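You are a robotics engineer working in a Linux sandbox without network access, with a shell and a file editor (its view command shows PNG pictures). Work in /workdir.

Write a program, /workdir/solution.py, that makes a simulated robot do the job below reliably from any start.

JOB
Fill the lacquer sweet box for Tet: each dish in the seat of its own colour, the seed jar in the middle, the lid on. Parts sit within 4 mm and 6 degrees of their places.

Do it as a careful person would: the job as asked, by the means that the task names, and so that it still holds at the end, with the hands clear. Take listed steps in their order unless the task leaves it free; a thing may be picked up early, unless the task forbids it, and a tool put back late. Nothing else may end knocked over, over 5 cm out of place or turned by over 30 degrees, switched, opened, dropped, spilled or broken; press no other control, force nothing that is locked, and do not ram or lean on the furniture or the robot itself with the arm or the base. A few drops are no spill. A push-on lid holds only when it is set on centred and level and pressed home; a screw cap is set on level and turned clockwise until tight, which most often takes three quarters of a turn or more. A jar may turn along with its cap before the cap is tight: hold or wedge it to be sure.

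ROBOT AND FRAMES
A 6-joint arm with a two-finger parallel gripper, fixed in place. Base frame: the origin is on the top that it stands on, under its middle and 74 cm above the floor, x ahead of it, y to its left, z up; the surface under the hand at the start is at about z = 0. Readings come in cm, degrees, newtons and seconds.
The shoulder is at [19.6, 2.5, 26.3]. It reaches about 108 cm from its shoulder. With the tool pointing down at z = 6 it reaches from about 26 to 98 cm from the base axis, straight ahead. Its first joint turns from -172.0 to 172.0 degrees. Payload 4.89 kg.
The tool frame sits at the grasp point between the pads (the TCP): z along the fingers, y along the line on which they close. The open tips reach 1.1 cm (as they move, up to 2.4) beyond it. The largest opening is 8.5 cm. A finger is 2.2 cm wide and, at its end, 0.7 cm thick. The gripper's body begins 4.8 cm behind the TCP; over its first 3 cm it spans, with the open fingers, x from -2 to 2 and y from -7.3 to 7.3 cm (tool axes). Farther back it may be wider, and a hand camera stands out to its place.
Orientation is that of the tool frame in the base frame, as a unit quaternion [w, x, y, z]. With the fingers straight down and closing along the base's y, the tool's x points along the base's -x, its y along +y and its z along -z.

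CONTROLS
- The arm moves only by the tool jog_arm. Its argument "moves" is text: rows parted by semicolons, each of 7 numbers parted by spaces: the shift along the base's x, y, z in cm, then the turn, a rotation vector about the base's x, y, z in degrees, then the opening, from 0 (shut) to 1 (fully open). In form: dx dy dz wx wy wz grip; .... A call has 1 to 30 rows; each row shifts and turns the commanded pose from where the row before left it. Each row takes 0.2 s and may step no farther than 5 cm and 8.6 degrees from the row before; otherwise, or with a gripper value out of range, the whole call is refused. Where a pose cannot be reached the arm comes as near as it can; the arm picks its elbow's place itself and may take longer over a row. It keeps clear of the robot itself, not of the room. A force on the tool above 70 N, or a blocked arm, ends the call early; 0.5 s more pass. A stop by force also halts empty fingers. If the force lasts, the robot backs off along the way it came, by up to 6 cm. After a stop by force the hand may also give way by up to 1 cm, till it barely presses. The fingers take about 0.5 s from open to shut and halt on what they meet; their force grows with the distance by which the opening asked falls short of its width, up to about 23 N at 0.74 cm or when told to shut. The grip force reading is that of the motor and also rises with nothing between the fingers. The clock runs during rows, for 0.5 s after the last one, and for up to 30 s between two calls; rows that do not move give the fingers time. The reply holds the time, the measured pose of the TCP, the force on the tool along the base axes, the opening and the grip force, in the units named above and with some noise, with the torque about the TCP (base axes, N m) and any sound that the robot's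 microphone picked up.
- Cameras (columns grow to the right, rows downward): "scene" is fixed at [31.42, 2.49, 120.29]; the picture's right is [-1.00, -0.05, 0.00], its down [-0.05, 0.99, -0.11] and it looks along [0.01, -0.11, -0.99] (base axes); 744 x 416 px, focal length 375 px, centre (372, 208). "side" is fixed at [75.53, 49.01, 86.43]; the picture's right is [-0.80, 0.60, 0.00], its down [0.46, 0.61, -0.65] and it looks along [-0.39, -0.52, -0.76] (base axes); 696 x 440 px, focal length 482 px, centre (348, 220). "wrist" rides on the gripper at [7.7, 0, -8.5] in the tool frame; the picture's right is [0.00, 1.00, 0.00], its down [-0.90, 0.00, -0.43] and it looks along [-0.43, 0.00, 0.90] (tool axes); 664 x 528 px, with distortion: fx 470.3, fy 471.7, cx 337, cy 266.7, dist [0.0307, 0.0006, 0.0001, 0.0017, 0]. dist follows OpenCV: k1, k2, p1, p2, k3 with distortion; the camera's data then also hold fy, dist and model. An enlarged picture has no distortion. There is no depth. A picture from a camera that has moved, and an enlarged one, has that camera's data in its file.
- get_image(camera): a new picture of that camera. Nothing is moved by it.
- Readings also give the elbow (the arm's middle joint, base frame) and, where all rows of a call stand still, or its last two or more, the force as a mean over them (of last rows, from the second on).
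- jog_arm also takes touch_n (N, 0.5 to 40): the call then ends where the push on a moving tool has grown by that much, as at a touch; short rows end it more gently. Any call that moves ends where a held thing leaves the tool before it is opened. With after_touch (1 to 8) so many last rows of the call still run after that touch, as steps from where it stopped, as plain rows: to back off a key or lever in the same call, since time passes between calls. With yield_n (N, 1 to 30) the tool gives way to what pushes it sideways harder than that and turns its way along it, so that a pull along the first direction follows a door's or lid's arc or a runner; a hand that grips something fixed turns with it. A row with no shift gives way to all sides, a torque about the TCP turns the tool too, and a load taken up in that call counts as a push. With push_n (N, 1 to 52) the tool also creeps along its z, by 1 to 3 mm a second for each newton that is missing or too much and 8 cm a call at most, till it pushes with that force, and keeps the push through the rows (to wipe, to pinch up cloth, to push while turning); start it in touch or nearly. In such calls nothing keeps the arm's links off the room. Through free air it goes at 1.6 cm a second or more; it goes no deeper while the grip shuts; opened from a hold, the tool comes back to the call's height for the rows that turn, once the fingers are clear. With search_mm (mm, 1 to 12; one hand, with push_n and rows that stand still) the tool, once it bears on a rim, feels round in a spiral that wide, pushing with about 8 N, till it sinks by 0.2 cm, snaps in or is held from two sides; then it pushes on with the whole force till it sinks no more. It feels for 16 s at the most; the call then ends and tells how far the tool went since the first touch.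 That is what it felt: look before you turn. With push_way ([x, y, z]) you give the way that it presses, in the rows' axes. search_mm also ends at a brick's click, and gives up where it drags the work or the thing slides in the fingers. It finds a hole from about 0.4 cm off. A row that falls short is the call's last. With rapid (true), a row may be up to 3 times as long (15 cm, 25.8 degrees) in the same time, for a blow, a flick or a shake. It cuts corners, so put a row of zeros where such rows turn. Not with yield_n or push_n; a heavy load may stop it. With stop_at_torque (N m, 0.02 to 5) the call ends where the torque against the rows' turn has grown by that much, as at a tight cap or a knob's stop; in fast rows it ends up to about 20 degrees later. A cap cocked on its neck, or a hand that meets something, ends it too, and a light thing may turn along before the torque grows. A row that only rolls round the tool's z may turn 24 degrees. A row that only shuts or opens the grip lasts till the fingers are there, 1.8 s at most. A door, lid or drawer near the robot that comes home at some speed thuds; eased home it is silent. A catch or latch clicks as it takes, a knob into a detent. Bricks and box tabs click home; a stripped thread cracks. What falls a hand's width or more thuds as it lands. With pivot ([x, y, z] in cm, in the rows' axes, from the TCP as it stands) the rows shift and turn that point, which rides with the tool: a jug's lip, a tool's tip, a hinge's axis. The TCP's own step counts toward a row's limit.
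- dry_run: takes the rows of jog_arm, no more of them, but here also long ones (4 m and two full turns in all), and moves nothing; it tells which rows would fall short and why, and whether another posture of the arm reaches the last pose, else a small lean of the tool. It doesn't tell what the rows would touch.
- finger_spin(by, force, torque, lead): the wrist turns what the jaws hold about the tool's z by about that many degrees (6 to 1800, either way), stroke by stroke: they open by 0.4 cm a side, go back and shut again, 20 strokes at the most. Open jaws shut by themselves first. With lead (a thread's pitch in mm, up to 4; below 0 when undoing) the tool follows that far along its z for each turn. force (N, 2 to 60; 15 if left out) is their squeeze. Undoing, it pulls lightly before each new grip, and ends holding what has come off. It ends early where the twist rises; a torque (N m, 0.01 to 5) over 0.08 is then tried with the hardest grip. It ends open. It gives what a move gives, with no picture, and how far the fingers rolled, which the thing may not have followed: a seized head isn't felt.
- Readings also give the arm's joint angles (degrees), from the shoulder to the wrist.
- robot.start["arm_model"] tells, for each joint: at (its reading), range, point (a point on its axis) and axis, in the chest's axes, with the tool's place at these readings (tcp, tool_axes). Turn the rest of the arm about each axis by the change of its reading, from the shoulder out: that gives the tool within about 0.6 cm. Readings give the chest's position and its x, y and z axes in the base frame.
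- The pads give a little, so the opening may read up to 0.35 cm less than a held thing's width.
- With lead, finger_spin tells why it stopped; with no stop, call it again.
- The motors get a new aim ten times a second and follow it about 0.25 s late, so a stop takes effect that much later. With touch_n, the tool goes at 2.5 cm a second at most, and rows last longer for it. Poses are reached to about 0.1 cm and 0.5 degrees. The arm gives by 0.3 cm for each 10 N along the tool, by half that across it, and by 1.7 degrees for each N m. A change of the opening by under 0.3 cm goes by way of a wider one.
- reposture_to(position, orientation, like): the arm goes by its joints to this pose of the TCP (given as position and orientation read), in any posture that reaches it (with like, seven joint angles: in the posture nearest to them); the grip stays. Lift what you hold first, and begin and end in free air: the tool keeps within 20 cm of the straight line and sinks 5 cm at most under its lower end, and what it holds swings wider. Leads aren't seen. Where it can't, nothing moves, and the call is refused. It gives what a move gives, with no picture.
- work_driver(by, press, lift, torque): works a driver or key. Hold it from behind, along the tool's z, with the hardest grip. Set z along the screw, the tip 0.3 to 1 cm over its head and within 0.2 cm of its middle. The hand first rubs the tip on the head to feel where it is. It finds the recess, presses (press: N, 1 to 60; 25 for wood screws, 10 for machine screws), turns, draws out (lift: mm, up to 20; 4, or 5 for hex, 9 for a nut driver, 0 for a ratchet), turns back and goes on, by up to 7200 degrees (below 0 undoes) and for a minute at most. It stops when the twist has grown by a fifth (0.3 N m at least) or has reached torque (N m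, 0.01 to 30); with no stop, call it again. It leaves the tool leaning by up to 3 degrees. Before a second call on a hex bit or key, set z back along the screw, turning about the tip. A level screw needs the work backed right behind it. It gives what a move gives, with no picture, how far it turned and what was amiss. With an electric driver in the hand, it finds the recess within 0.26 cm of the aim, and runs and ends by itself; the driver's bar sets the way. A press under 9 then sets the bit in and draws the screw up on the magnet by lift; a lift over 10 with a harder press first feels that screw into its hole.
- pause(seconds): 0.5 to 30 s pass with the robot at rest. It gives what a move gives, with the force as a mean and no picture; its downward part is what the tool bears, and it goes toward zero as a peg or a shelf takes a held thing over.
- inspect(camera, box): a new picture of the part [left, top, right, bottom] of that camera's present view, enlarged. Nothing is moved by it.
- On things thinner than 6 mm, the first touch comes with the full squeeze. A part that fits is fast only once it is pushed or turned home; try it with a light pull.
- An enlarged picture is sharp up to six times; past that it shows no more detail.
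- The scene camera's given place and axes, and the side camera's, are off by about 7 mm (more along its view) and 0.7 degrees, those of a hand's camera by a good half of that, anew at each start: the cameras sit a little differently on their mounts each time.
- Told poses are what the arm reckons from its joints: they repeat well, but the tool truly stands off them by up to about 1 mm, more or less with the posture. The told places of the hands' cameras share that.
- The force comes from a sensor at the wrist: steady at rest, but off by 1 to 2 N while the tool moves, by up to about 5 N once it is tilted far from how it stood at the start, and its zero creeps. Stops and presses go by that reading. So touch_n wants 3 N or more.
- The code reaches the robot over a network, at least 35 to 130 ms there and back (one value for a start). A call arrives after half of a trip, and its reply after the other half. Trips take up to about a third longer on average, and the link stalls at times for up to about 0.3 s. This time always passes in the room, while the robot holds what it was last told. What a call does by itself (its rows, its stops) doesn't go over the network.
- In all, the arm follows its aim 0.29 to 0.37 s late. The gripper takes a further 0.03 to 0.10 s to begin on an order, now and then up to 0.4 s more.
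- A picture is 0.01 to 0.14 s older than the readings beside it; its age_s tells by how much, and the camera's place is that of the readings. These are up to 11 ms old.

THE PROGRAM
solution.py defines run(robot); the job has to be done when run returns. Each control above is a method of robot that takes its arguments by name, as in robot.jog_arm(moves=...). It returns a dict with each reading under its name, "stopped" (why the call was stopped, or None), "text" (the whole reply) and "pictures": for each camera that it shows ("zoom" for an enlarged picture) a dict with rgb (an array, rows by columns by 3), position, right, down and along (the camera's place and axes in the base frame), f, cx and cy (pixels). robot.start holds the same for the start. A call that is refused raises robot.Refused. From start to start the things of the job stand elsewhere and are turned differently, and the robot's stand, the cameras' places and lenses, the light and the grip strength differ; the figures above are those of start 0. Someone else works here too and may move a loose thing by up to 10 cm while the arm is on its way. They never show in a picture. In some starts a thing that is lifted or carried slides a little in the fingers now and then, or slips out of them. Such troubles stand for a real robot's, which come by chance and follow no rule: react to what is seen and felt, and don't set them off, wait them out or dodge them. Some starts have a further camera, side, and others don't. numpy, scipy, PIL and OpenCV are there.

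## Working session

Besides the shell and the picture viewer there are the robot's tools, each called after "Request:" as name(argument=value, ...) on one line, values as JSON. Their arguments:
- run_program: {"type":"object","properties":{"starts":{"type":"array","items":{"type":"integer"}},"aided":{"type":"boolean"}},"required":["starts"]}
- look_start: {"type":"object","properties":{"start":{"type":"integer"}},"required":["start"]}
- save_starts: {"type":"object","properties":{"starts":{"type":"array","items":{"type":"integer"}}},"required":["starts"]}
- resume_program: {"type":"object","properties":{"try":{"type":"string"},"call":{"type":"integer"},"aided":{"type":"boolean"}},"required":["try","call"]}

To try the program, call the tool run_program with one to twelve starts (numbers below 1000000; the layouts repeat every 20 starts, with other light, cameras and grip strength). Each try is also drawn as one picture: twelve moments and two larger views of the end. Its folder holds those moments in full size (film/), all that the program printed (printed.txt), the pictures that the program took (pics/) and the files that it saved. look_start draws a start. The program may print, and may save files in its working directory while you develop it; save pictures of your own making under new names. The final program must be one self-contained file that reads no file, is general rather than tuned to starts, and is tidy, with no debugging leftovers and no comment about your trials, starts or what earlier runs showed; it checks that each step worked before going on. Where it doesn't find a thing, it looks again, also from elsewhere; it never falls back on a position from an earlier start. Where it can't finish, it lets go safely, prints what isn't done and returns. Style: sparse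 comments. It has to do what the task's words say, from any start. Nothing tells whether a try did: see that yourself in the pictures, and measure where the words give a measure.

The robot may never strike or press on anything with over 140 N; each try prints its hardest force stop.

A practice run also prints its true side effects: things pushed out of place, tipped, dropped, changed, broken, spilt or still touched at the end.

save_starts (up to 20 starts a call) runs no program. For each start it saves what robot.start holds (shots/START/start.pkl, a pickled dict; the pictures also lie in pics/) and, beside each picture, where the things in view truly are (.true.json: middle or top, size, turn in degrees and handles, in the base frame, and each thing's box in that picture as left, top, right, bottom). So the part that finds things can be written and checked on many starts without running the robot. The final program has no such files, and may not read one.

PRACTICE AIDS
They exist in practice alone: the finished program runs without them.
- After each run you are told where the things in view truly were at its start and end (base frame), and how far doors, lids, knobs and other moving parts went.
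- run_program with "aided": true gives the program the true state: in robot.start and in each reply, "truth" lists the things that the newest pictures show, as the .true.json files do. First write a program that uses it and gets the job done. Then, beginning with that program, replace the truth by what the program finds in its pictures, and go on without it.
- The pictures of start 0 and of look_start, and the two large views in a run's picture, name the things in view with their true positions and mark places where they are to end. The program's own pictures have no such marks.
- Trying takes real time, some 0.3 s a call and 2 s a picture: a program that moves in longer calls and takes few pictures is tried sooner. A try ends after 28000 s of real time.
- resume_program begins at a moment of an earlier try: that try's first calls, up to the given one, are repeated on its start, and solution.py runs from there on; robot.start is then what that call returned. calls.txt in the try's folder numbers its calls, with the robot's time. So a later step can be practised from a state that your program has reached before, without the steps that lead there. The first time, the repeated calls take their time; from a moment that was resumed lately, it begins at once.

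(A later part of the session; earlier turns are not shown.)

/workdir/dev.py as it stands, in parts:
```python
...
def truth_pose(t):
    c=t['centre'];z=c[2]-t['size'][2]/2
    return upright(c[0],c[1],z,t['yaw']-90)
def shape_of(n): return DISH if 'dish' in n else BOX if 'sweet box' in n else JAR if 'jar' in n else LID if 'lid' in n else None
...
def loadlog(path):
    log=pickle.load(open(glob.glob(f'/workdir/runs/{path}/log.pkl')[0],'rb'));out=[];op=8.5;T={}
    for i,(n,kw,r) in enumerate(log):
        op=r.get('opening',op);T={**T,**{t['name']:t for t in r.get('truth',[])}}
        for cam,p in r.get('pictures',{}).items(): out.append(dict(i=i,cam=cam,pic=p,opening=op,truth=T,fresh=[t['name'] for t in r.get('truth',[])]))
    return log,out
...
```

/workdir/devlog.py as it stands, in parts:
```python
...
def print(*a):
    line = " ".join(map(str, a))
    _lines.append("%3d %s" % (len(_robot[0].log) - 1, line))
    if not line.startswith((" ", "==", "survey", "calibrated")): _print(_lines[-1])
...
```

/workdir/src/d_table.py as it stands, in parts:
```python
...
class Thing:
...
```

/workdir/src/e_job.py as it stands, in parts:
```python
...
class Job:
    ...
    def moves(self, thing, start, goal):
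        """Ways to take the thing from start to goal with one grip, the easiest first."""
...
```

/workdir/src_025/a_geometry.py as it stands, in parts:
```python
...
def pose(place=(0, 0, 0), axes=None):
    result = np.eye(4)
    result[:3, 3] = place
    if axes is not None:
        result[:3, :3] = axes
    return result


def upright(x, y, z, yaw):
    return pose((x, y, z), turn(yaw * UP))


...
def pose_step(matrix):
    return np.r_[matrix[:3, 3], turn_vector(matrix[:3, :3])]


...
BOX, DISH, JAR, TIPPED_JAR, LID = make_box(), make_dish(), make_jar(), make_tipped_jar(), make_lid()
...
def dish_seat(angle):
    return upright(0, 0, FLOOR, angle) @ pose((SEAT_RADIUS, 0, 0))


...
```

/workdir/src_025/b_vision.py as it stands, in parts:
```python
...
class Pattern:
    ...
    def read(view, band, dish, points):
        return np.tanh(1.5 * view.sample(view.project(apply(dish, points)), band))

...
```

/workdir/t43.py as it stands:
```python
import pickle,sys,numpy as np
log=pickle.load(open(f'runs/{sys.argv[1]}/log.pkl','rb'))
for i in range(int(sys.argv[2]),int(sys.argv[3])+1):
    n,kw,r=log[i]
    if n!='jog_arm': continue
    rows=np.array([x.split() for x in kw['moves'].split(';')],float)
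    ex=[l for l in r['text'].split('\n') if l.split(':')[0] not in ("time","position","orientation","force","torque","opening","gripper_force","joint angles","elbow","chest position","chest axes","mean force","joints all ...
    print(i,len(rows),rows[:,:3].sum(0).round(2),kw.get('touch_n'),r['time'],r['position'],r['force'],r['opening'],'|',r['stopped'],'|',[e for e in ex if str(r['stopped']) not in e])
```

```bash
cd /workdir; python3 t43.py 032_start0 128 182 | cut -c1-330; echo; python3 t43.py 032_start16 138 160 | cut -c1-330; echo;  python3 t43.py 032_start7 120 142 | cut -c1-330
```

```text
129 22 [-13.07   3.28  -8.59] None 255.8 [33.11, -6.94, 10.5] [0.1, -0.2, 0.2] 2.48 | None | []
131 16 [-0.08 -0.03 -5.93] 5 260.0 [32.93, -6.95, 5.22] [0.1, 0.3, 0.5] 2.48 | None | []
132 3 [0. 0. 0.] None 261.9 [33.05, -6.98, 5.64] [0.9, -0.8, -1.2] 0.0 | stopped in row 3: the force on the tool passed its limit at 70 N (the readings are from after the stop); the commanded pose is now the measured one | ['stops so far: 1, the hardest at 70 N']
133 3 [0. 0. 0.] None 263.9 [33.04, -6.97, 5.57] [0.0, -0.4, 0.0] 2.48 | None | ['stops so far: 1, the hardest at 70 N']
134 9 [0. 0. 6.] None 266.5 [33.02, -6.95, 11.6] [0.1, -0.2, -0.4] 2.48 | None | ['stops so far: 1, the hardest at 70 N']
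135 16 [ 3.31 -1.77  0.  ] None 270.9 [36.32, -8.73, 11.6] [1.1, 1.1, -0.6] 8.53 | None | ['stops so far: 1, the hardest at 70 N']
136 15 [ 0.98 -1.21  7.36] None 274.7 [37.3, -9.95, 18.97] [0.8, -0.7, 1.0] 8.53 | None | ['stops so far: 1, the hardest at 70 N']
138 18 [ 8.69 -0.3   0.14] None 279.3 [45.98, -10.27, 19.08] [0.0, -0.2, -0.8] 8.53 | None | ['stops so far: 1, the hardest at 70 N']
142 22 [-12.98   3.31  -8.5 ] None 285.6 [33.03, -6.97, 10.62] [0.7, 0.2, -0.4] 2.56 | None | ['stops so far: 1, the hardest at 70 N']
144 16 [-0.01 -0.03 -6.04] 5 289.8 [33.03, -6.95, 4.88] [-0.2, 0.0, 0.2] 2.56 | None | ['stops so far: 1, the hardest at 70 N']
145 3 [0. 0. 0.] None 291.3 [33.03, -6.9, 4.82] [-0.4, 1.9, 0.0] 0.67 | None | ['stops so far: 1, the hardest at 70 N']
146 23 [ 9.29 -0.86  0.  ] 20 292.9 [33.78, -7.13, 4.75] [2.9, 1.0, -0.3] 0.67 | stopped in row 5: the force on the tool changed by as much as was asked; the commanded pose now lies on the row's line, as far along as the tool got | ['stops so far: 1, the hardest at 70 N']
147 3 [0. 0. 0.] None 294.5 [33.67, -7.04, 4.87] [0.3, -0.3, 0.0] 2.48 | None | ['stops so far: 1, the hardest at 70 N']
148 9 [0. 0. 6.] None 297.1 [33.64, -6.99, 10.87] [0.3, 0.1, -0.2] 2.48 | None | ['stops so far: 1, the hardest at 70 N']
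149 16 [ 2.67 -1.68  0.  ] None 301.5 [36.3, -8.72, 10.83] [0.5, 1.0, -0.7] 8.53 | None | ['stops so far: 1, the hardest at 70 N']
150 15 [ 0.9  -1.13  8.27] None 305.2 [37.21, -9.84, 19.17] [0.8, -1.0, 0.8] 8.53 | None | ['stops so far: 1, the hardest at 70 N']
152 18 [ 8.81 -0.43 -0.06] None 309.8 [46.06, -10.31, 19.09] [0.3, 0.0, -0.7] 8.53 | None | ['stops so far: 1, the hardest at 70 N']
158 20 [-12.37   3.22  -8.51] None 315.8 [33.66, -7.1, 10.6] [0.3, 0.2, 0.0] 2.52 | None | ['stops so far: 1, the hardest at 70 N']
160 16 [ 0.09 -0.03 -6.04] 5 320.0 [33.74, -7.1, 4.48] [-0.1, 0.3, 0.5] 2.52 | None | ['stops so far: 1, the hardest at 70 N']
161 3 [0. 0. 0.] None 322.0 [33.76, -7.07, 4.43] [3.0, 0.1, -0.5] 0.67 | None | ['stops so far: 1, the hardest at 70 N']
162 22 [ 8.61 -0.67  0.  ] 20 323.8 [35.03, -7.26, 4.42] [3.5, 0.2, 0.1] 0.67 | stopped in row 6: the force on the tool changed by as much as was asked; the commanded pose now lies on the row's line, as far along as the tool got | ['stops so far: 1, the hardest at 70 N']
163 3 [0. 0. 0.] None 325.4 [34.91, -7.26, 4.51] [0.6, 0.4, -0.3] 2.48 | None | ['stops so far: 1, the hardest at 70 N']
164 9 [0. 0. 6.] None 328.0 [34.84, -7.16, 10.54] [0.0, 0.4, -0.7] 2.48 | None | ['stops so far: 1, the hardest at 70 N']
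165 15 [ 2.39 -2.48  8.58] None 332.2 [37.25, -9.66, 19.07] [1.0, -0.5, 0.9] 8.53 | None | ['stops so far: 1, the hardest at 70 N']
167 17 [ 8.75 -0.65  0.04] None 336.5 [46.01, -10.34, 19.15] [-0.2, -0.2, -0.4] 8.53 | None | ['stops so far: 1, the hardest at 70 N']
173 20 [-11.05   3.19  -8.57] None 342.5 [34.94, -7.15, 10.52] [0.8, 0.0, 0.1] 2.48 | None | ['stops so far: 1, the hardest at 70 N']
175 16 [ 0.04 -0.11 -5.96] 5 346.7 [34.9, -7.31, 4.55] [0.5, 0.3, 0.4] 2.48 | None | ['stops so far: 1, the hardest at 70 N']
176 3 [0. 0. 0.] None 348.2 [34.94, -7.31, 4.57] [-0.1, 0.0, -0.1] 0.71 | None | ['stops so far: 1, the hardest at 70 N']
177 19 [ 7.33 -0.48  0.  ] 20 349.6 [35.16, -7.31, 4.51] [4.2, 0.5, -0.2] 0.67 | stopped in row 3: the force on the tool changed by as much as was asked; the commanded pose now lies on the row's line, as far along as the tool got | ['stops so far: 1, the hardest at 70 N']
178 3 [0. 0. 0.] None 351.2 [35.04, -7.31, 4.51] [0.3, -0.2, -0.2] 2.48 | None | ['stops so far: 1, the hardest at 70 N']
179 9 [0. 0. 6.] None 353.7 [35.02, -7.29, 10.51] [0.0, 0.0, -0.5] 2.48 | None | ['stops so far: 1, the hardest at 70 N']
180 15 [ 2.19 -2.57  8.48] None 357.9 [37.23, -9.88, 19.08] [1.0, -0.8, 1.1] 8.53 | None | ['stops so far: 1, the hardest at 70 N']
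182 17 [ 8.76 -0.46  0.06] None 362.3 [45.97, -10.35, 19.08] [0.2, -0.2, -0.5] 8.53 | None | ['stops so far: 1, the hardest at 70 N']

139 20 [-11.68   3.67  -8.58] None 270.4 [33.84, -9.32, 10.57] [1.2, 0.9, 0.4] 2.48 | None | []
141 16 [-0.05 -0.07 -6.  ] 5 274.4 [33.8, -9.41, 4.57] [0.8, 1.1, 0.0] 2.48 | None | []
142 3 [0. 0. 0.] None 276.0 [33.79, -9.43, 4.53] [0.2, 1.5, -0.8] 0.68 | None | []
143 22 [8.52 1.33 0.  ] 20 277.2 [34.02, -9.48, 4.44] [4.0, 0.8, -0.2] 0.68 | stopped in row 3: the force on the tool changed by as much as was asked; the commanded pose now lies on the row's line, as far along as the tool got | []
144 3 [0. 0. 0.] None 278.8 [33.93, -9.5, 4.55] [1.4, 0.8, -0.3] 2.48 | None | []
145 9 [0. 0. 6.] None 281.4 [33.86, -9.46, 10.5] [1.0, 0.6, -0.5] 2.48 | None | []
146 15 [ 2.47 -3.31  8.55] None 285.2 [36.32, -12.75, 19.09] [0.8, -0.4, 0.5] 8.48 | None | []
148 18 [ 9.09 -0.2   0.  ] None 289.7 [45.44, -12.95, 19.11] [0.9, 0.4, 0.3] 8.48 | None | []
154 20 [-11.38   3.54  -8.52] None 295.5 [34.1, -9.36, 10.59] [0.9, 0.7, 0.0] 2.48 | None | []
156 16 [-0.08 -0.06 -6.  ] 5 299.6 [33.92, -9.42, 4.57] [0.5, 0.8, 0.1] 2.48 | None | []
157 3 [0. 0. 0.] None 301.2 [33.91, -9.4, 4.52] [-0.1, 1.5, -0.6] 0.68 | None | []
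158 22 [8.29 1.36 0.  ] 20 302.6 [34.3, -9.37, 4.45] [-0.8, 4.5, 14.0] 0.68 | stopped in row 4: the force on the tool changed by as much as was asked; the commanded pose now lies on the row's line, as far along as the tool got | []
159 3 [0. 0. 0.] None 304.2 [34.17, -9.39, 4.54] [0.7, 0.1, 0.1] 2.48 | None | []
160 9 [0. 0. 6.] None 306.7 [34.13, -9.38, 10.51] [1.4, 1.1, -0.2] 2.48 | None | []

121 19 [-10.8    5.69  -8.46] None 235.4 [34.74, -7.66, 10.62] [-0.2, -0.2, -0.4] 2.52 | None | []
123 16 [-0.06 -0.03 -6.07] 5 239.4 [34.7, -7.67, 4.65] [0.0, 0.0, -0.4] 2.52 | None | []
124 3 [0. 0. 0.] None 240.9 [34.7, -7.65, 4.62] [-1.2, -0.2, -0.2] 0.68 | None | []
125 19 [ 7.15 -1.52  0.  ] 20 242.1 [34.84, -7.71, 4.55] [2.6, -0.3, -0.2] 0.68 | stopped in row 3: the force on the tool changed by as much as was asked; the commanded pose now lies on the row's line, as far along as the tool got | []
126 3 [0. 0. 0.] None 243.6 [34.74, -7.67, 4.64] [-0.1, 0.0, -0.4] 2.48 | None | []
127 9 [0. 0. 6.] None 246.1 [34.68, -7.7, 10.62] [-0.6, 0.0, -0.8] 2.48 | None | []
128 15 [ 2.93 -1.61  8.43] None 250.2 [37.64, -9.31, 19.07] [0.5, -0.6, -1.6] 8.52 | None | []
130 16 [ 7.92 -4.15  0.04] None 254.2 [45.53, -13.45, 19.12] [-0.8, 0.4, -0.2] 8.52 | None | []
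134 19 [-10.69   5.74  -8.51] None 259.7 [34.9, -7.73, 10.54] [-0.1, -0.1, -0.7] 2.56 | None | []
136 16 [-0.05  0.03 -5.96] 5 263.7 [34.89, -7.71, 4.57] [-0.6, -0.3, -0.4] 2.56 | None | []
137 3 [0. 0. 0.] None 265.2 [34.88, -7.71, 4.52] [-0.6, -0.7, -0.3] 0.68 | None | []
138 19 [ 6.96 -1.52  0.  ] 20 269.7 [41.81, -9.24, 4.47] [-1.6, 0.6, -0.5] 0.68 | None | []
139 3 [0. 0. 0.] None 271.2 [41.83, -9.27, 4.55] [-0.5, 0.0, -0.2] 2.48 | None | []
140 9 [0. 0. 6.] None 273.7 [41.82, -9.22, 10.57] [-0.5, 0.1, -0.9] 2.48 | None | []
141 15 [-4.    0.01  8.43] None 277.9 [37.82, -9.23, 18.99] [0.0, -0.3, -1.3] 8.52 | None | []
```

```bash
cd /workdir; cat > t62.py <<'E'
import pickle,sys,numpy as np
log=pickle.load(open(f'runs/{sys.argv[1]}/log.pkl','rb'))
for i in range(int(sys.argv[2]),int(sys.argv[3])+1):
    n,kw,r=log[i]
    if n!='jog_arm': continue
    print(i,r['position'],r['orientation'],r['joint angles'],r['force'],r['torque'])
E
python3 t62.py 032_start0 43 50; echo; python3 t62.py 032_start0 128 148; echo; python3 t62.py 032_start7 120 140; python3 - <<'E'
import pickle
log=pickle.load(open('/workdir/runs/032_start0/log.pkl','rb'))
print(log[0][2]['arm_model'])
print(log[131][2]['text']); print(log[132][2]['text'])
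E
```

```text
43 [42.23, -7.89, 10.53] [0.002, 0.705, 0.71, 0.0] [-33.4, 6.4, 0.0, 143.3, 149.9, 90.1, 56.1] [0.1, -0.3, 0.0] [0.05, 0.01, 0.01]
45 [42.35, -8.04, 4.51] [-0.001, 0.705, 0.71, 0.002] [-33.8, 19.2, 0.0, 144.9, 164.0, 89.7, 55.8] [-0.5, 0.1, 0.1] [-0.01, -0.05, 0.02]
46 [42.34, -8.02, 4.51] [-0.001, 0.706, 0.708, 0.002] [-33.8, 19.2, 0.0, 144.9, 163.9, 89.7, 56.0] [-0.5, 1.2, 0.8] [-0.02, 0.0, -0.21]
47 [33.14, -7.12, 4.54] [-0.001, 0.705, 0.71, 0.001] [-43.4, 13.3, 0.0, 159.5, 172.7, 89.8, 46.2] [1.9, -1.1, 0.1] [0.16, -0.09, 0.04]
48 [33.07, -7.07, 4.56] [-0.003, 0.704, 0.71, 0.002] [-43.5, 13.1, 0.0, 159.5, 172.3, 89.8, 46.0] [-0.3, 0.2, 0.3] [-0.01, -0.06, 0.01]
49 [33.06, -7.09, 10.48] [-0.003, 0.704, 0.71, 0.002] [-43.5, -7.2, 0.0, 156.5, 149.0, 89.8, 46.0] [0.0, -0.1, -0.1] [0.02, -0.01, 0.0]
50 [37.38, -9.88, 18.91] [-0.355, 0.587, 0.718, -0.12] [-34.2, 13.5, 0.0, 115.1, 85.4, 99.4, 48.0] [0.7, -0.7, 1.5] [0.02, -0.01, -0.05]

129 [33.11, -6.94, 10.5] [0.002, 0.711, -0.703, -0.001] [-42.8, -7.2, 0.0, 156.6, 149.3, 90.2, -133.5] [0.1, -0.2, 0.2] [0.03, 0.03, 0.01]
131 [32.93, -6.95, 5.22] [0.001, 0.715, -0.7, -0.001] [-43.1, 10.6, 0.0, 159.6, 170.1, 90.2, -134.2] [0.1, 0.3, 0.5] [-0.03, 0.0, 0.0]
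132 [33.05, -6.98, 5.64] [-0.001, 0.715, -0.699, 0.001] [-43.2, 9.0, 0.0, 159.5, 168.5, 90.0, -134.5] [0.9, -0.8, -1.2] [0.09, 0.11, 0.01]
133 [33.04, -6.97, 5.57] [0.0, 0.715, -0.699, 0.0] [-43.1, 9.3, 0.0, 159.5, 168.8, 90.0, -134.4] [0.0, -0.4, 0.0] [0.06, 0.0, -0.01]
134 [33.02, -6.95, 11.6] [0.0, 0.715, -0.699, 0.0] [-43.2, -10.5, 0.0, 156.0, 145.4, 90.0, -134.5] [0.1, -0.2, -0.4] [0.04, 0.01, 0.01]
135 [36.32, -8.73, 11.6] [-0.139, 0.104, 0.967, -0.186] [-21.9, 6.9, 0.0, 141.8, 138.4, 114.9, -7.4] [1.1, 1.1, -0.6] [-0.16, 0.14, -0.02]
136 [37.3, -9.95, 18.97] [-0.352, 0.59, 0.716, -0.123] [-34.2, 13.3, 0.0, 115.3, 85.6, 99.6, 48.6] [0.8, -0.7, 1.0] [0.05, 0.04, -0.03]
138 [45.98, -10.27, 19.08] [0.177, 0.064, 0.982, -0.006] [-40.6, -6.8, 0.0, 146.0, 156.2, 78.5, -31.4] [0.0, -0.2, -0.8] [0.03, -0.07, 0.02]
142 [33.03, -6.97, 10.62] [-0.003, 0.716, -0.699, 0.0] [-43.4, -7.8, 0.0, 156.8, 148.9, 89.7, -134.8] [0.7, 0.2, -0.4] [-0.03, 0.1, -0.01]
144 [33.03, -6.95, 4.88] [0.001, 0.716, -0.698, 0.002] [-43.0, 12.1, 0.0, 159.8, 172.1, 90.1, -134.4] [-0.2, 0.0, 0.2] [0.0, -0.02, 0.01]
145 [33.03, -6.9, 4.82] [0.0, 0.714, -0.7, 0.001] [-43.0, 12.3, 0.0, 159.8, 172.2, 90.0, -134.2] [-0.4, 1.9, 0.0] [-0.14, 0.02, -0.18]
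146 [33.78, -7.13, 4.75] [0.001, 0.714, -0.7, 0.001] [-42.1, 13.0, 0.0, 158.5, 171.5, 90.1, -133.2] [2.9, 1.0, -0.3] [-0.27, -0.01, -0.04]
147 [33.67, -7.04, 4.87] [0.001, 0.714, -0.7, 0.0] [-42.1, 12.5, 0.0, 158.7, 171.3, 90.1, -133.2] [0.3, -0.3, 0.0] [0.05, 0.01, -0.01]
148 [33.64, -6.99, 10.87] [0.002, 0.714, -0.7, 0.001] [-42.1, -7.2, 0.0, 155.7, 148.5, 90.1, -133.2] [0.3, 0.1, -0.2] [-0.01, 0.02, 0.0]

121 [34.74, -7.66, 10.62] [-0.001, 0.724, 0.69, 0.001] [-41.8, -4.4, 0.0, 154.1, 149.6, 89.9, 51.0] [-0.2, -0.2, -0.4] [0.04, -0.02, -0.01]
123 [34.7, -7.67, 4.65] [-0.001, 0.724, 0.69, 0.001] [-41.9, 13.9, 0.0, 156.8, 170.7, 89.9, 50.9] [0.0, 0.0, -0.4] [-0.02, -0.01, -0.02]
124 [34.7, -7.65, 4.62] [-0.001, 0.723, 0.691, 0.001] [-41.9, 14.0, 0.0, 156.8, 170.7, 89.8, 50.7] [-1.2, -0.2, -0.2] [0.2, -0.04, 0.04]
125 [34.84, -7.71, 4.55] [0.0, 0.724, 0.69, 0.001] [-41.8, 14.4, 0.0, 156.7, 171.1, 89.8, 50.9] [2.6, -0.3, -0.2] [-0.16, -0.08, 0.12]
126 [34.74, -7.67, 4.64] [0.0, 0.724, 0.69, 0.001] [-41.9, 14.0, 0.0, 156.9, 170.9, 89.8, 50.8] [-0.1, 0.0, -0.4] [0.01, -0.02, -0.02]
127 [34.68, -7.7, 10.62] [0.0, 0.724, 0.69, 0.001] [-42.0, -4.5, 0.0, 154.2, 149.8, 89.8, 50.6] [-0.6, 0.0, -0.8] [0.0, -0.08, -0.03]
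128 [37.64, -9.31, 19.07] [-0.334, 0.546, 0.761, -0.108] [-32.8, 11.6, 0.0, 116.5, 87.9, 99.8, 42.2] [0.5, -0.6, -1.6] [0.1, 0.18, -0.09]
130 [45.53, -13.45, 19.12] [0.167, 0.147, 0.975, -0.023] [-42.8, -5.7, 0.0, 144.9, 156.7, 81.5, -24.3] [-0.8, 0.4, -0.2] [-0.05, -0.12, -0.01]
134 [34.9, -7.73, 10.54] [-0.002, 0.724, 0.69, -0.002] [-41.4, -3.7, 0.0, 153.6, 149.7, 90.2, 51.3] [-0.1, -0.1, -0.7] [0.03, -0.02, -0.02]
136 [34.89, -7.71, 4.57] [0.001, 0.724, 0.69, 0.0] [-41.6, 14.4, 0.0, 156.6, 171.2, 90.0, 51.2] [-0.6, -0.3, -0.4] [0.05, -0.09, 0.0]
137 [34.88, -7.71, 4.52] [-0.002, 0.723, 0.691, 0.004] [-42.0, 14.4, 0.0, 156.6, 170.8, 89.5, 50.6] [-0.6, -0.7, -0.3] [0.15, -0.14, -0.06]
138 [41.81, -9.24, 4.47] [-0.001, 0.725, 0.688, 0.002] [-35.9, 19.2, 0.0, 145.3, 164.5, 89.7, 57.1] [-1.6, 0.6, -0.5] [0.06, 0.06, -0.11]
139 [41.83, -9.27, 4.55] [-0.001, 0.726, 0.688, 0.002] [-35.9, 19.0, 0.0, 145.3, 164.3, 89.7, 57.1] [-0.5, 0.0, -0.2] [0.0, -0.09, -0.02]
140 [41.82, -9.22, 10.57] [-0.001, 0.726, 0.688, 0.002] [-35.9, 6.1, 0.0, 143.4, 149.4, 89.7, 57.2] [-0.5, 0.1, -0.9] [-0.01, -0.08, -0.03]
{'at': [-79.32, 13.86, 0.0, 103.56, 117.44, 90.04, -79.34], 'range': [[-170.0, 170.0], [-95.0, 112.0], [0.0, 0.0], [2.0, 164.0], [-66.0, 273.0], [-170.0, 170.0], [-175.0, 175.0]], 'point': [[6.0, 0.0, 0.0], [19.56, 2.56, 0.0], [19.56, 2.56, 0.0], [8.58, -9.88, 41.27], [15.02, -44.07, 23.21], [27.5, -41.72, 23.21], [29.35, -51.55, 13.22]], 'axis': [[0.0, 0.0, 1.0], [0.9827, 0.1853, 0.0], [0.0, 0.0, 0.0], [0.9827, 0.1853, 0.0], [-0.9827, -0.1853, 0.0], [-0.1853, 0.9827, -0.0003], [-0.0007, -0.0004, -1.0]], 'slides': [False, False, False, False, False, False, False], 'tcp': [29.34, -51.55, -0.99], 'tool_axes': [[-1.0, -0.0003, 0.0007], [-0.0003, 1.0, -0.0004], [-0.0007, -0.0004, -1.0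]]}
time: 260.0
position: [32.93, -6.95, 5.22]
orientation: [0.001, 0.715, -0.7, -0.001]
force: [0.1, 0.3, 0.5]
torque: [-0.03, 0.0, 0.0]
opening: 2.48
gripper_force: 0.2
joint angles: [-43.1, 10.6, 0.0, 159.6, 170.1, 90.2, -134.2]
elbow: [12.21, -4.8, 68.1]
joints allow a turn about the tool's z of: [300.0, -40.0]
chest position: [0.03, 0.01, 26.3]
chest axes: [[1.0, 0.0, 0.0], [0.0, 1.0, 0.0], [0.0, 0.0, 1.0]]
time: 261.9
position: [33.05, -6.98, 5.64]
orientation: [-0.001, 0.715, -0.699, 0.001]
force: [0.9, -0.8, -1.2]
mean force: [-0.28, 1.27, 7.15]
torque: [0.09, 0.11, 0.01]
opening: 0.0
gripper_force: 18.5
joint angles: [-43.2, 9.0, 0.0, 159.5, 168.5, 90.0, -134.5]
elbow: [11.3, -3.99, 68.3]
joints allow a turn about the tool's z of: [310.0, -40.0]
chest position: [0.03, 0.01, 26.3]
chest axes: [[1.0, 0.0, -0.0002], [0.0, 1.0, 0.0002], [0.0002, -0.0002, 1.0]]
stops so far: 1, the hardest at 70 N
stopped in row 3: the force on the tool passed its limit at 70 N (the readings are from after the stop); the commanded pose is now the measured one
```

```bash
cd /workdir; cat t59.py | head -40; cat t61.py | head -40; sed -n 1,200p runs/032_start10/trace.txt | tail -60 | cut -c1-200
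```

```text
import sys,glob,pickle
from dev import start,truth_pose,shape_of
exec(''.join(open(f).read() for f in sorted(glob.glob(f'/workdir/src/[a-e]_*.py'))))
class R: pass
d,T=start(0); r=R(); r.start=d
for rad in (21,22,23,24,25,26,27,28):
    row=[]
    for yaw in range(0,60,10):
        job=Job(r); tb=job.table
        tb.box=upright(6+rad,0,0,yaw); tb.seats=np.arange(0,360,60); tb.visited=[np.array(p) for p in ((20,-35),(50,-50),(50,12),(32,27))]
        bad='';mx=0
        goals=sorted([(DISH,tb.box@dish_seat(a)) for a in range(0,360,60)],key=lambda g:job.arm.polar(g[1][:3,3])[0])+[(JAR,tb.box@MIDDLE_SEAT),(LID,tb.box@MIDDLE_SEAT)]
        for sh,g in goals:
            th=Thing(sh,g);tb.things.append(th)
            mv=job.moves(th,g,g)
            if not mv: bad+=sh.name[0]
            else: mx=max(mx,abs(mv[0].key[1]))
        row.append('%3d%-3s'%(mx,bad))
    print(rad,*row)
import sys,glob,pickle
from dev import start,truth_pose,shape_of
exec(''.join(open(f).read() for f in sorted(glob.glob(f'/workdir/src/[a-e]_*.py'))))
class R: pass
d,T=start(0); r=R(); r.start=d
for rad in (26,27,28,29,30,32):
    row=[]
    for yaw in range(0,60,10):
        job=Job(r); tb=job.table
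        tb.box=upright(6+rad,0,0,yaw); tb.seats=np.arange(0,360,60); tb.visited=[np.array(p) for p in ((20,-35),(50,-50),(50,12),(32,27))]
        tb.things=[Thing(DISH,tb.box@dish_seat(a)) for a in range(0,360,60)]
        bad='';mx=0
        for th in tb.things:
            mv=job.moves(th,th.pose,th.pose)
            if not mv: bad+='d'
            else: mx=max(mx,abs(mv[0].key[1]))
        row.append('%3d%-3s'%(mx,bad))
    print(rad,*row)
256       box 0.31 0.23 [-0.03 -0.03  0.13]
258 == blue dish [-21.  -21.1 -19.    0.  -18.5  -9.9] ('blue', array([-0.76, -0.25,  0.61, -0.51]))
261       spot [ 51.89 -11.13]
261       spot [ 50.6  -13.71]
261       spot [56.69 -9.4 ]
261       spot [ 48.95 -16.08]
261       spot [ 55.59 -12.67]
261       spot [ 54.04 -15.75]
261       spot [ 52.08 -18.58]
263       spot [ 59.28 -14.21]
266 == white dish [-7.9 -7.8 -7.8 -7.8 -7.8  0. ] ('whit', array([-0.13, -0.31, -0.09,  0.16]))
267    move True (-90, 0) cost 3 6.6 clear 22.4
270       measure white dish 0.86 1.00 [-0.16 -0.17 -0.47  0.   -0.    0.06]
270       levels [-0.27  0.53] ['0.54', '0.96']
270       near ('whit', array([-0.09, -0.21, -0.03,  0.14]))
272       felt white dish 0.02 True lean 0 ('whit', array([-0.09, -0.21, -0.03,  0.14])) [0.2 0.5 1.1]
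275       still 0.88 1.00
278       closed 0.95 [ 0.06 -0.03 -0.   -0.   -0.    0.04] 0.03464546433876375
281       held 0.98 1.13 [ 0.02 -0.01 -0.01  0.    0.   -0.  ] 5.28
281       box 0.58 0.27 [ 0.05 -0.04 -0.23]
284       held 0.93 1.08 [ 0.02 -0.01 -0.    0.    0.   -0.  ] 5.28
284       box 0.61 0.23 [ 0.   -0.02  0.11]
286       down [-0.05 -0.04 -0.01  0.02  0.09  0.29] [ 0.1  0.7 -1.2]
290       felt white dish 0.03 True lean 0 ('whit', array([-0.1 , -0.19, -0.03, -0.71])) [0.4 0.7 0.7]
293       box 0.57 0.29 [-0.    0.02 -0.04]
295 == blue dish [-22.8 -23.  -20.7   0.  -20.2 -10. ] ('blue', array([-0.71, -0.21,  0.59, -0.63]))
298       spot [ 51.93 -11.18]
298       spot [ 50.63 -13.76]
298       spot [56.73 -9.46]
298       spot [ 48.98 -16.13]
298       spot [ 55.62 -12.73]
298       spot [ 54.07 -15.8 ]
298       spot [ 52.1  -18.64]
302       spot [ 59.31 -14.27]
304 == red dish [  0.  -30.3 -27.4 -32.8 -20.9 -31.5] ('red ', array([-0.15, -0.33, -0.18,  0.11]))
305    move True (90, 0) cost 9 6.6 clear 14.8
308       measure red dish 0.84 1.00 [-0.19 -0.04  0.11  0.   -0.    0.29]
308       levels [-0.77  0.03] ['0.81']
308       near ('red ', array([-0.09, -0.14, -0.03,  0.35]))
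310       felt red dish 0.04 True lean 0 ('red ', array([-0.09, -0.14, -0.03,  0.35])) [0.  1.  1.2]
313       still 0.90 1.00
316       closed 0.82 [-0.02 -0.   -0.   -0.    0.    0.05] -0.026964298238245397
319       held 0.93 1.08 [-0.   -0.02  0.    0.    0.   -0.  ] 5.28
319       box 0.52 0.12 [-0.06  0.05 -0.02]
322       held 0.95 1.10 [ 0.01 -0.03  0.02  0.    0.   -0.  ] 5.28
322       box 0.48 0.09 [0.06 0.03 0.23]
322       filled [True, True]
324       down [-0.06 -0.01  0.   -0.05  0.02  0.05] [-0.5  0.7 -1. ]
328       felt red dish 0.02 True lean 0 ('red ', array([-0.13, -0.07, -0.03,  0.38])) [0.  0.3 0.5]
331       box 0.55 0.15 [-0.02 -0.    0.2 ]
333 == blue dish [-24.7 -24.8 -22.4   0.  -21.8 -10.1] ('blue', array([-0.7 , -0.22,  0.57, -0.65]))
336       spot [ 51.9  -11.07]
336       spot [ 50.61 -13.65]
336       spot [56.7  -9.34]
336       spot [ 48.97 -16.03]
336       spot [ 55.6  -12.61]
336       spot [ 54.05 -15.69]
340       spot [ 59.29 -14.15]
340       spot [ 49.76 -21.06]
341 Not in place: blue dish, jar, lid
```

```bash
cd /workdir; sed -n 1,170p runs/032_start10/trace.txt | grep -v "held\|still\|closed\|levels\|measure\|near\|felt\|  box \|down" | head -70 | cut -c1-200; python3 - <<'E'
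import pickle
log=pickle.load(open('/workdir/runs/032_start10/log.pkl','rb'))
for i,(n,kw,r) in enumerate(log):
    if n=='dry_run': print(i, r['text'][:200].replace('\n',' | '))
E
```

```text
 16 calibrated 5 [32.85 -3.13 -0.03  0.    0.   -0.15] [-0.26  0.04  0.41 -0.21  0.29 -0.02] 0.36
 39 survey [('lid', [34.1, 31.9, 0.7]), ('jar', [49.0, 2.9, 0.1]), ('dish', [37.0, -29.8, 0.7]), ('dish', [21.9, -27.5, 0.6]), ('dish', [50.8, -31.0, -0.1]), ('dish', [28.5, -41.6, 0.4]), ('dish', [46
 49       scan -75.32409394042269 856
 52 == blue dish [-10.2 -10.6  -8.9   0.   -9.3  -8.1] ('blue', array([-0.11, -0.31, -0.07, -0.61]))
 55       spot [53.41 -5.53]
 57    move False (90, -10) cost 39 6.6 clear 23.5
 74 PULL from [32.85 -3.13 -0.15]
 84 PULL to [25.58 -6.5  -0.46]
 84 DRAGGED [2, 2] [32.85 -3.13 -0.15] [25.58 -6.5  -0.46] r 20.6
 86 == blue dish [-15.3 -15.8 -13.6   0.  -13.9 -12.1] ('blue', array([-0.  , -0.19, -0.08, -0.63]))
 87    move True (90, 39) cost 28 6.6 clear 19.9
103    [103] t=196.3 [24.94, -5.11, 11.24] [0.7, -0.1, -1.3] 5.28 out of reach, approached as far as the arm can: row 3 (row 3: the arm would meet the robot's body; short by 2.1 cm and 0.0 degrees)
103 the blue dish could not be carried to its place
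114 == blue dish [-20.1 -20.6 -17.9   0.  -18.2 -15.4] ('blue', array([ 0.04, -0.24, -0.11, -0.55]))
116 PULL from [25.59 -6.49 -0.48]
126 PULL to [26.09 -6.37 -0.27]
128 == blue dish [-12.2 -12.5 -11.    0.  -11.   -8.1] ('blue', array([ 0.25, -0.05, -0.28, -0.81]))
129 PULL from [26.09 -6.37 -0.27]
138 PULL to [32.81 -3.15  0.13]
140 == blue dish [-15.  -15.2 -13.6   0.  -13.4  -9.3] ('blue', array([ 0.04, -0.23, -0.12, -0.95]))
143       spot [ 51.91 -11.14]
143       spot [ 50.61 -13.72]
143       spot [56.7  -9.42]
143       spot [ 48.96 -16.09]
143       spot [ 55.6  -12.68]
143       spot [ 54.05 -15.76]
143       spot [ 52.09 -18.59]
145       spot [ 59.29 -14.23]
147 == green dish [-14.4 -17.2   0.  -12.7 -16.  -13.7] ('gree', array([-0.18, -0.03, -0.03, -0.64]))
148    move True (-90, 18) cost 48 6.6 clear 20.4
176 == blue dish [-17.  -17.2 -15.4   0.  -15.1  -9.5] ('blue', array([-0.72, -0.22,  0.58, -0.56]))
179       spot [ 51.93 -11.09]
179       spot [ 50.64 -13.67]
179       spot [56.72 -9.37]
179       spot [ 48.99 -16.05]
179       spot [ 55.62 -12.63]
179       spot [ 54.08 -15.71]
179       spot [ 52.12 -18.55]
181       spot [ 59.31 -14.17]
192       scan -127.80884508811633 1614
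194 == pink dish [ -7.3 -10.8 -12.2 -10.5   0.  -10.8] ('pink', array([-0.33, -0.42, -0.3 , -0.63]))
195    move True (-90, -10) cost 35 6.6 clear 11.5
224 == blue dish [-19.  -19.1 -17.1   0.  -16.8  -9.6] ('blue', array([-0.54, -0.28,  0.24, -0.7 ]))
227       spot [52.85 -8.49]
227       spot [ 51.92 -11.22]
227       spot [ 50.62 -13.8 ]
227       spot [56.72 -9.51]
227       spot [ 48.97 -16.17]
227       spot [ 55.61 -12.77]
227       spot [ 54.05 -15.85]
227       spot [ 52.09 -18.68]
229 == yellow dish [-17.5   0.  -13.5 -21.2 -21.9 -20.5] ('yell', array([-0.27, -0.3 , -0.07,  0.1 ]))
230    move True (-90, 0) cost 3 6.6 clear 22.5
258 == blue dish [-21.  -21.1 -19.    0.  -18.5  -9.9] ('blue', array([-0.76, -0.25,  0.61, -0.51]))
261       spot [ 51.89 -11.13]
261       spot [ 50.6  -13.71]
261       spot [56.69 -9.4 ]
261       spot [ 48.95 -16.08]
261       spot [ 55.59 -12.67]
261       spot [ 54.04 -15.75]
261       spot [ 52.08 -18.58]
263       spot [ 59.28 -14.21]
266 == white dish [-7.9 -7.8 -7.8 -7.8 -7.8  0. ] ('whit', array([-0.13, -0.31, -0.09,  0.16]))
267    move True (-90, 0) cost 3 6.6 clear 22.4
295 == blue dish [-22.8 -23.  -20.7   0.  -20.2 -10. ] ('blue', array([-0.71, -0.21,  0.59, -0.63]))
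298       spot [ 51.93 -11.18]
298       spot [ 50.63 -13.76]
298       spot [56.73 -9.46]
298       spot [ 48.98 -16.13]
298       spot [ 55.62 -12.73]
53 every row is in reach
56 every row is in reach
57 every row is in reach
87 every row is in reach
115 would fall short: row 14, 15, 16 (row 14: the arm would meet the robot's body; short by 1.3 cm and 1.0 degrees; no clear posture reaches the last pose from here; it does with the tool turned by [0.0, 
116 would fall short: row 6, 7, 8, 9, 10, 11 (row 6: the arm would meet the robot's body; short by 2.0 cm and 8.0 degrees; no clear posture reaches the last pose from here; it does with the tool turned by
129 would fall short: row 6, 7, 8, 9, 10, 11 (row 6: the arm would meet the robot's body; short by 1.7 cm and 7.0 degrees; no clear posture reaches the last pose from here; it does with the tool turned by
141 every row is in reach
148 every row is in reach
177 every row is in reach
195 every row is in reach
225 every row is in reach
230 every row is in reach
259 every row is in reach
267 every row is in reach
296 every row is in reach
305 every row is in reach
334 every row is in reach
```

```bash
cd /workdir; cat dev.py | head -80; python3 t43.py 032_start10 58 114 | cut -c1-200
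```

```text
import pickle, json, glob, time, sys
exec(''.join(open(f).read() for f in sorted(glob.glob('/workdir/src/[a-d]_*.py'))))
np.set_printoptions(precision=2,suppress=True,linewidth=200)
def truth_pose(t):
    c=t['centre'];z=c[2]-t['size'][2]/2
    return upright(c[0],c[1],z,t['yaw']-90)
def shape_of(n): return DISH if 'dish' in n else BOX if 'sweet box' in n else JAR if 'jar' in n else LID if 'lid' in n else None
def draw(im,view,shape,m,col=(255,255,0)):
    for a,b,f in zip(apply(m,shape.middle-shape.half*.6),apply(m,shape.middle+shape.half*.6),shape.face@m[:3,:3].T):
        if (view.eye-a)@f>0: cv2.line(im,*[tuple(np.round(view.project(q)*16).astype(int).tolist()) for q in (a,b)],col,1,cv2.LINE_AA,4)
def bgr(view): return np.ascontiguousarray(np.clip(view.rgb,0,255).astype(np.uint8)[:,:,::-1])
def start(s):
    d=pickle.load(open(f'/workdir/shots/{s}/start.pkl','rb'));T={}
    for f in glob.glob(f'/workdir/shots/{s}/pics/*.true.json'):
        for t in json.load(open(f))['things']: T[t['name']]=t
    return d,T
def loadlog(path):
    log=pickle.load(open(glob.glob(f'/workdir/runs/{path}/log.pkl')[0],'rb'));out=[];op=8.5;T={}
    for i,(n,kw,r) in enumerate(log):
        op=r.get('opening',op);T={**T,**{t['name']:t for t in r.get('truth',[])}}
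        for cam,p in r.get('pictures',{}).items(): out.append(dict(i=i,cam=cam,pic=p,opening=op,truth=T,fresh=[t['name'] for t in r.get('truth',[])]))
    return log,out
def tile(ims,cols,path='/workdir/pics/t.png',sc=1):
    ims=[cv2.resize(im,None,fx=sc,fy=sc,interpolation=cv2.INTER_AREA) if sc!=1 else im for im in ims]
    h=max(i.shape[0] for i in ims);w=max(i.shape[1] for i in ims)
    ims=[np.pad(i,((0,h-i.shape[0]),(0,w-i.shape[1]),(0,0))) for i in ims]
    while len(ims)%cols: ims.append(ims[0]*0)
    cv2.imwrite(path,np.vstack([np.hstack(ims[i:i+cols]) for i in range(0,len(ims),cols)]))
def label(im,t): cv2.putText(im,str(t),(4,16),0,.55,(0,255,255),1,cv2.LINE_AA);return im
def mount_of(path):
    import re
    import os
    f=f'/workdir/runs/{path}/trace.txt'
    l=[x for x in open(f if os.path.exists(f) else f.replace('trace','printed')) if 'calibrated' in x][-1]
    a,b=[np.array(x.split(),float) for x in re.findall(r'\[(.*?)\]',l)];return step_pose(a),step_pose(b)
def replay(path):
    log,P=loadlog(path);box,mount=mount_of(path)
    return log,{p['i']:(View(p['pic'],mount,p['opening']) if p['cam'] in('wrist','zoom') else View(p['pic']),p['truth']) for p in P},box
58 17 [ -1.06 -20.87 -15.39] None 102.2 [47.52, -25.73, 10.66] [0.3, 1.1, 0.8] 6.59 | None | []
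59 4 [ 3.23 -5.06  0.  ] 6 105.4 [50.77, -30.78, 10.62] [0.0, 1.3, 0.2] 6.59 | None | []
61 2 [-0.09  0.15 -3.09] 6 107.6 [50.7, -30.63, 7.58] [0.3, 0.5, 0.3] 4.51 | None | []
62 16 [ 0.   0.  -2.9] 3.5 110.5 [50.71, -30.67, 5.92] [0.6, 0.7, 1.4] 4.51 | stopped in row 11: the force on the tool changed by as much as was asked; the commanded pose now lies on the row's line, a
63 5 [-0.03  0.04  2.01] None 112.3 [50.66, -30.58, 7.87] [0.3, 1.0, -0.3] 4.51 | None | []
64 3 [ 0.    0.   -1.31] None 113.7 [50.64, -30.58, 6.62] [0.4, 1.0, 0.6] 6.59 | None | []
66 10 [ 0.06 -0.05 -2.5 ] 5 116.6 [50.79, -30.63, 4.11] [0.2, 0.5, 0.0] 6.59 | None | []
67 3 [0. 0. 0.] None 118.1 [50.79, -30.64, 4.15] [0.3, 0.7, 0.3] 5.28 | None | []
69 9 [0.   0.   7.03] None 120.9 [50.77, -30.65, 11.12] [0.8, 0.9, -0.9] 5.28 | None | []
70 23 [ 2.83 25.38  0.  ] None 126.3 [53.6, -5.22, 11.16] [0.9, 0.1, -0.7] 5.28 | None | []
71 4 [ 0.    0.   -5.19] 5 129.1 [53.61, -5.25, 5.98] [0.3, 0.6, -0.6] 5.28 | None | []
72 21 [ 0.   0.  -3.3] 4 132.6 [53.56, -5.25, 4.13] [0.0, 0.0, 1.0] 5.28 | stopped in row 14: the force on the tool changed by as much as was asked; the commanded pose now lies on the row's line, as f
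73 3 [0. 0. 0.] None 134.1 [53.56, -5.25, 4.13] [0.4, 0.2, 0.8] 6.11 | None | []
74 8 [0. 0. 5.] None 136.5 [53.58, -5.24, 9.12] [0.6, 0.4, 0.3] 6.11 | None | []
75 3 [0.  0.  1.9] None 137.9 [53.56, -5.25, 11.07] [0.3, 0.7, -0.4] 6.11 | None | []
76 10 [-11.2    2.25  -0.43] None 140.8 [42.38, -3.02, 10.61] [0.1, 0.5, 0.4] 2.53 | None | []
78 16 [-0.03 -0.01 -6.03] 5 145.0 [42.39, -3.04, 4.61] [0.4, 0.5, 0.8] 2.53 | None | []
79 3 [0. 0. 0.] None 146.6 [42.37, -3.02, 4.59] [-0.5, 0.9, 0.2] 0.67 | None | []
80 21 [-7.27 -3.45  0.  ] 20 151.6 [35.09, -6.44, 4.58] [0.3, 1.2, 0.0] 0.67 | None | []
81 3 [0. 0. 0.] None 153.1 [35.08, -6.46, 4.59] [0.3, 0.6, -0.3] 2.48 | None | []
82 9 [0. 0. 6.] None 155.7 [35.06, -6.46, 10.62] [0.2, 0.2, -0.3] 2.48 | None | []
83 15 [ 3.   -1.69  8.44] None 159.5 [38.1, -8.15, 19.03] [0.2, -1.0, -0.5] 8.51 | None | []
85 17 [8.99 3.5  0.09] None 163.9 [47.11, -4.67, 19.08] [0.6, 1.0, -0.3] 8.51 | None | []
88 25 [ 0.2  -0.54 -7.88] None 170.6 [47.27, -5.22, 11.22] [0.9, 0.0, 0.1] 6.59 | None | []
89 4 [ 5.93 -0.92  0.  ] 6 173.8 [53.26, -6.06, 11.22] [0.8, 0.7, -0.1] 6.59 | None | []
91 2 [-0.16 -0.05 -3.64] 6 176.3 [53.05, -6.1, 7.61] [0.7, 0.8, 0.6] 4.51 | None | []
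92 16 [ 0.   0.  -2.9] 3.5 179.2 [53.03, -6.11, 5.98] [0.5, 0.5, 0.7] 4.51 | stopped in row 11: the force on the tool changed by as much as was asked; the commanded pose now lies on the row's line, as
93 5 [0.07 0.   2.  ] None 180.9 [53.09, -6.14, 8.02] [0.6, 0.4, -0.4] 4.51 | None | []
94 3 [ 0.   0.  -1.3] None 182.3 [53.11, -6.11, 6.72] [0.5, 0.8, 0.6] 6.59 | None | []
96 10 [-0.01 -0.01 -2.5 ] 5 185.2 [53.13, -6.12, 4.22] [1.0, 1.2, -0.1] 6.59 | None | []
97 3 [0. 0. 0.] None 187.0 [53.13, -6.13, 4.24] [0.7, 0.8, 0.4] 5.28 | None | []
99 9 [0.   0.   7.03] None 189.8 [53.13, -6.13, 11.21] [0.4, 0.2, -1.7] 5.28 | None | []
100 14 [-26.38   2.25   0.  ] None 193.4 [26.79, -3.84, 11.21] [0.9, 0.3, -1.4] 5.28 | None | []
102 2 [0. 0. 0.] None 194.9 [26.8, -3.85, 11.21] [0.9, 0.1, -1.6] 5.28 | None | []
103 7 [-7.34 -3.38 -0.  ] None 196.3 [24.94, -5.11, 11.24] [0.7, -0.1, -1.3] 5.28 | None | ["out of reach, approached as far as the arm can: row 3 (row 3: the arm would meet the robot's body; short by
104 2 [0.   0.   0.06] None 197.5 [24.95, -5.09, 11.29] [0.2, 0.1, -1.3] 5.28 | None | []
105 15 [28.09 -1.01 -0.  ] None 201.2 [53.04, -6.11, 11.3] [0.2, 0.4, -1.7] 5.28 | None | []
106 4 [ 0.    0.   -5.26] 5 204.1 [53.07, -6.06, 6.05] [0.5, 0.8, -1.4] 5.28 | None | []
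107 21 [ 0.   0.  -3.3] 4 207.5 [53.06, -6.03, 4.24] [0.1, 0.0, -0.1] 5.28 | stopped in row 14: the force on the tool changed by as much as was asked; the commanded pose now lies on the row's line, as
108 3 [0. 0. 0.] None 209.1 [53.06, -6.03, 4.24] [0.1, 0.5, -0.3] 6.11 | None | []
109 8 [0. 0. 5.] None 211.4 [53.1, -6.08, 9.23] [0.6, 0.8, -0.6] 6.11 | None | []
110 3 [0.  0.  1.3] None 212.8 [53.06, -6.07, 10.52] [0.8, 0.3, -1.0] 6.11 | None | []
111 18 [-14.96  -2.03   8.5 ] None 217.2 [38.06, -8.12, 19.0] [-0.6, -0.3, -0.5] 8.51 | None | []
113 18 [8.82 1.99 0.11] None 221.7 [46.94, -6.14, 19.18] [0.6, 0.5, 0.1] 8.51 | None | []
```

```bash
cd /workdir; cat > t63.py <<'E'
import sys,glob,pickle
from dev import start,truth_pose,shape_of,loadlog
exec(''.join(open(f).read() for f in sorted(glob.glob(f'/workdir/src/[a-e]_*.py'))))
np.set_printoptions(precision=2,suppress=True,linewidth=200)
class R: pass
log,P=loadlog('032_start10'); r=R(); r.start=log[0][2]
T=[p for p in P if p['i']<=141][-1]['truth']
job=Job(r); tb=job.table
tb.box=upright(32.81,-3.15,-0.03,0.13); tb.seats=np.arange(0,360,60)
for n,t in T.items():
    s=shape_of(n)
    if s and s is not BOX:
        th=Thing(s,truth_pose(t)); tb.things.append(th); tb.visited.append(th.pose[:2,3]); print(n,pose_step(th.pose))
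        if 'blue' in n: blue=th
tb.visited.append(np.array([50.8,-31]))
goal=tb.box@dish_seat(180)
print('seat',[(m.key,round(m.cost)) for m in job.moves(blue,goal,goal)])
print('direct',[(m.key,round(m.cost)) for m in job.moves(blue,blue.pose,goal)])
print('stay',[(m.key,round(m.cost)) for m in job.moves(blue,blue.pose,blue.pose)][:5])
for spot in ((51.9,-11.1),(48.95,-16.08),(53.4,-5.5)):
  for yaw in range(0,360,30):
    stop=upright(*spot,0,yaw)
    print(spot,yaw,[(m.key,round(m.cost)) for m in job.moves(blue,blue.pose,stop)][:1],[(m.key,round(m.cost)) for m in job.moves(blue,stop,goal)][:2])
E
python3 t63.py
```

```text
lacquer sweet box [33. -3.  0.  0.  0.  0.]
blue sweet dish [ 55.6   0.2   0.    0.    0.  150. ]
red sweet dish [  28.9  -41.1    0.8   -0.    -0.  -125. ]
white sweet dish [ 37.2 -29.5   0.8   0.    0.  -13. ]
green sweet dish [ 46.4 -46.3   0.    0.    0.  139. ]
pink sweet dish [ 16.8 -41.7   0.8   0.    0.    9. ]
yellow sweet dish [ 22.2 -27.2   0.8   0.    0.   42. ]
seed jar [49.2  3.2  0.   0.   0.  82. ]
lacquer lid [ 34.1   32.     0.85   0.     0.   -82.  ]
seat [((90, 39), 31), ((90, 46), 35), ((90, 39), 46), ((90, 46), 49)]
direct []
stay []
(51.9, -11.1) 0 [] [((90, 39), 43), ((90, 46), 52)]
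(51.9, -11.1) 30 [] [((90, 39), 30), ((90, 46), 33)]
(51.9, -11.1) 60 [] []
(51.9, -11.1) 90 [] [((90, 39), 30), ((90, 46), 33)]
(51.9, -11.1) 120 [] [((90, 39), 28), ((90, 46), 32)]
(51.9, -11.1) 150 [] [((90, 39), 28), ((90, 46), 31)]
(51.9, -11.1) 180 [] [((90, 39), 45), ((90, 46), 50)]
(51.9, -11.1) 210 [] []
(51.9, -11.1) 240 [] []
(51.9, -11.1) 270 [] []
(51.9, -11.1) 300 [] []
(51.9, -11.1) 330 [] []
(48.95, -16.08) 0 [] [((90, 39), 29), ((90, 46), 32)]
(48.95, -16.08) 30 [] [((90, 39), 33), ((90, 46), 36)]
(48.95, -16.08) 60 [] [((90, 46), 41), ((90, 46), 53)]
(48.95, -16.08) 90 [] [((90, 39), 29), ((90, 46), 32)]
(48.95, -16.08) 120 [] [((90, 39), 28), ((90, 46), 32)]
(48.95, -16.08) 150 [] [((90, 39), 28), ((90, 46), 31)]
(48.95, -16.08) 180 [] [((90, 39), 37), ((90, 46), 43)]
(48.95, -16.08) 210 [] []
(48.95, -16.08) 240 [] []
(48.95, -16.08) 270 [] []
(48.95, -16.08) 300 [] []
(48.95, -16.08) 330 [] [((90, 39), 51), ((90, 39), 63)]
(53.4, -5.5) 0 [] []
(53.4, -5.5) 30 [] [((90, 39), 29), ((90, 39), 41)]
(53.4, -5.5) 60 [] []
(53.4, -5.5) 90 [] [((90, 39), 32), ((90, 46), 35)]
(53.4, -5.5) 120 [] [((90, 39), 29), ((90, 46), 32)]
(53.4, -5.5) 150 [] [((90, 39), 28), ((90, 46), 31)]
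(53.4, -5.5) 180 [] [((90, 39), 48), ((90, 46), 53)]
(53.4, -5.5) 210 [] []
(53.4, -5.5) 240 [] []
(53.4, -5.5) 270 [] []
(53.4, -5.5) 300 [] []
(53.4, -5.5) 330 [] []
```

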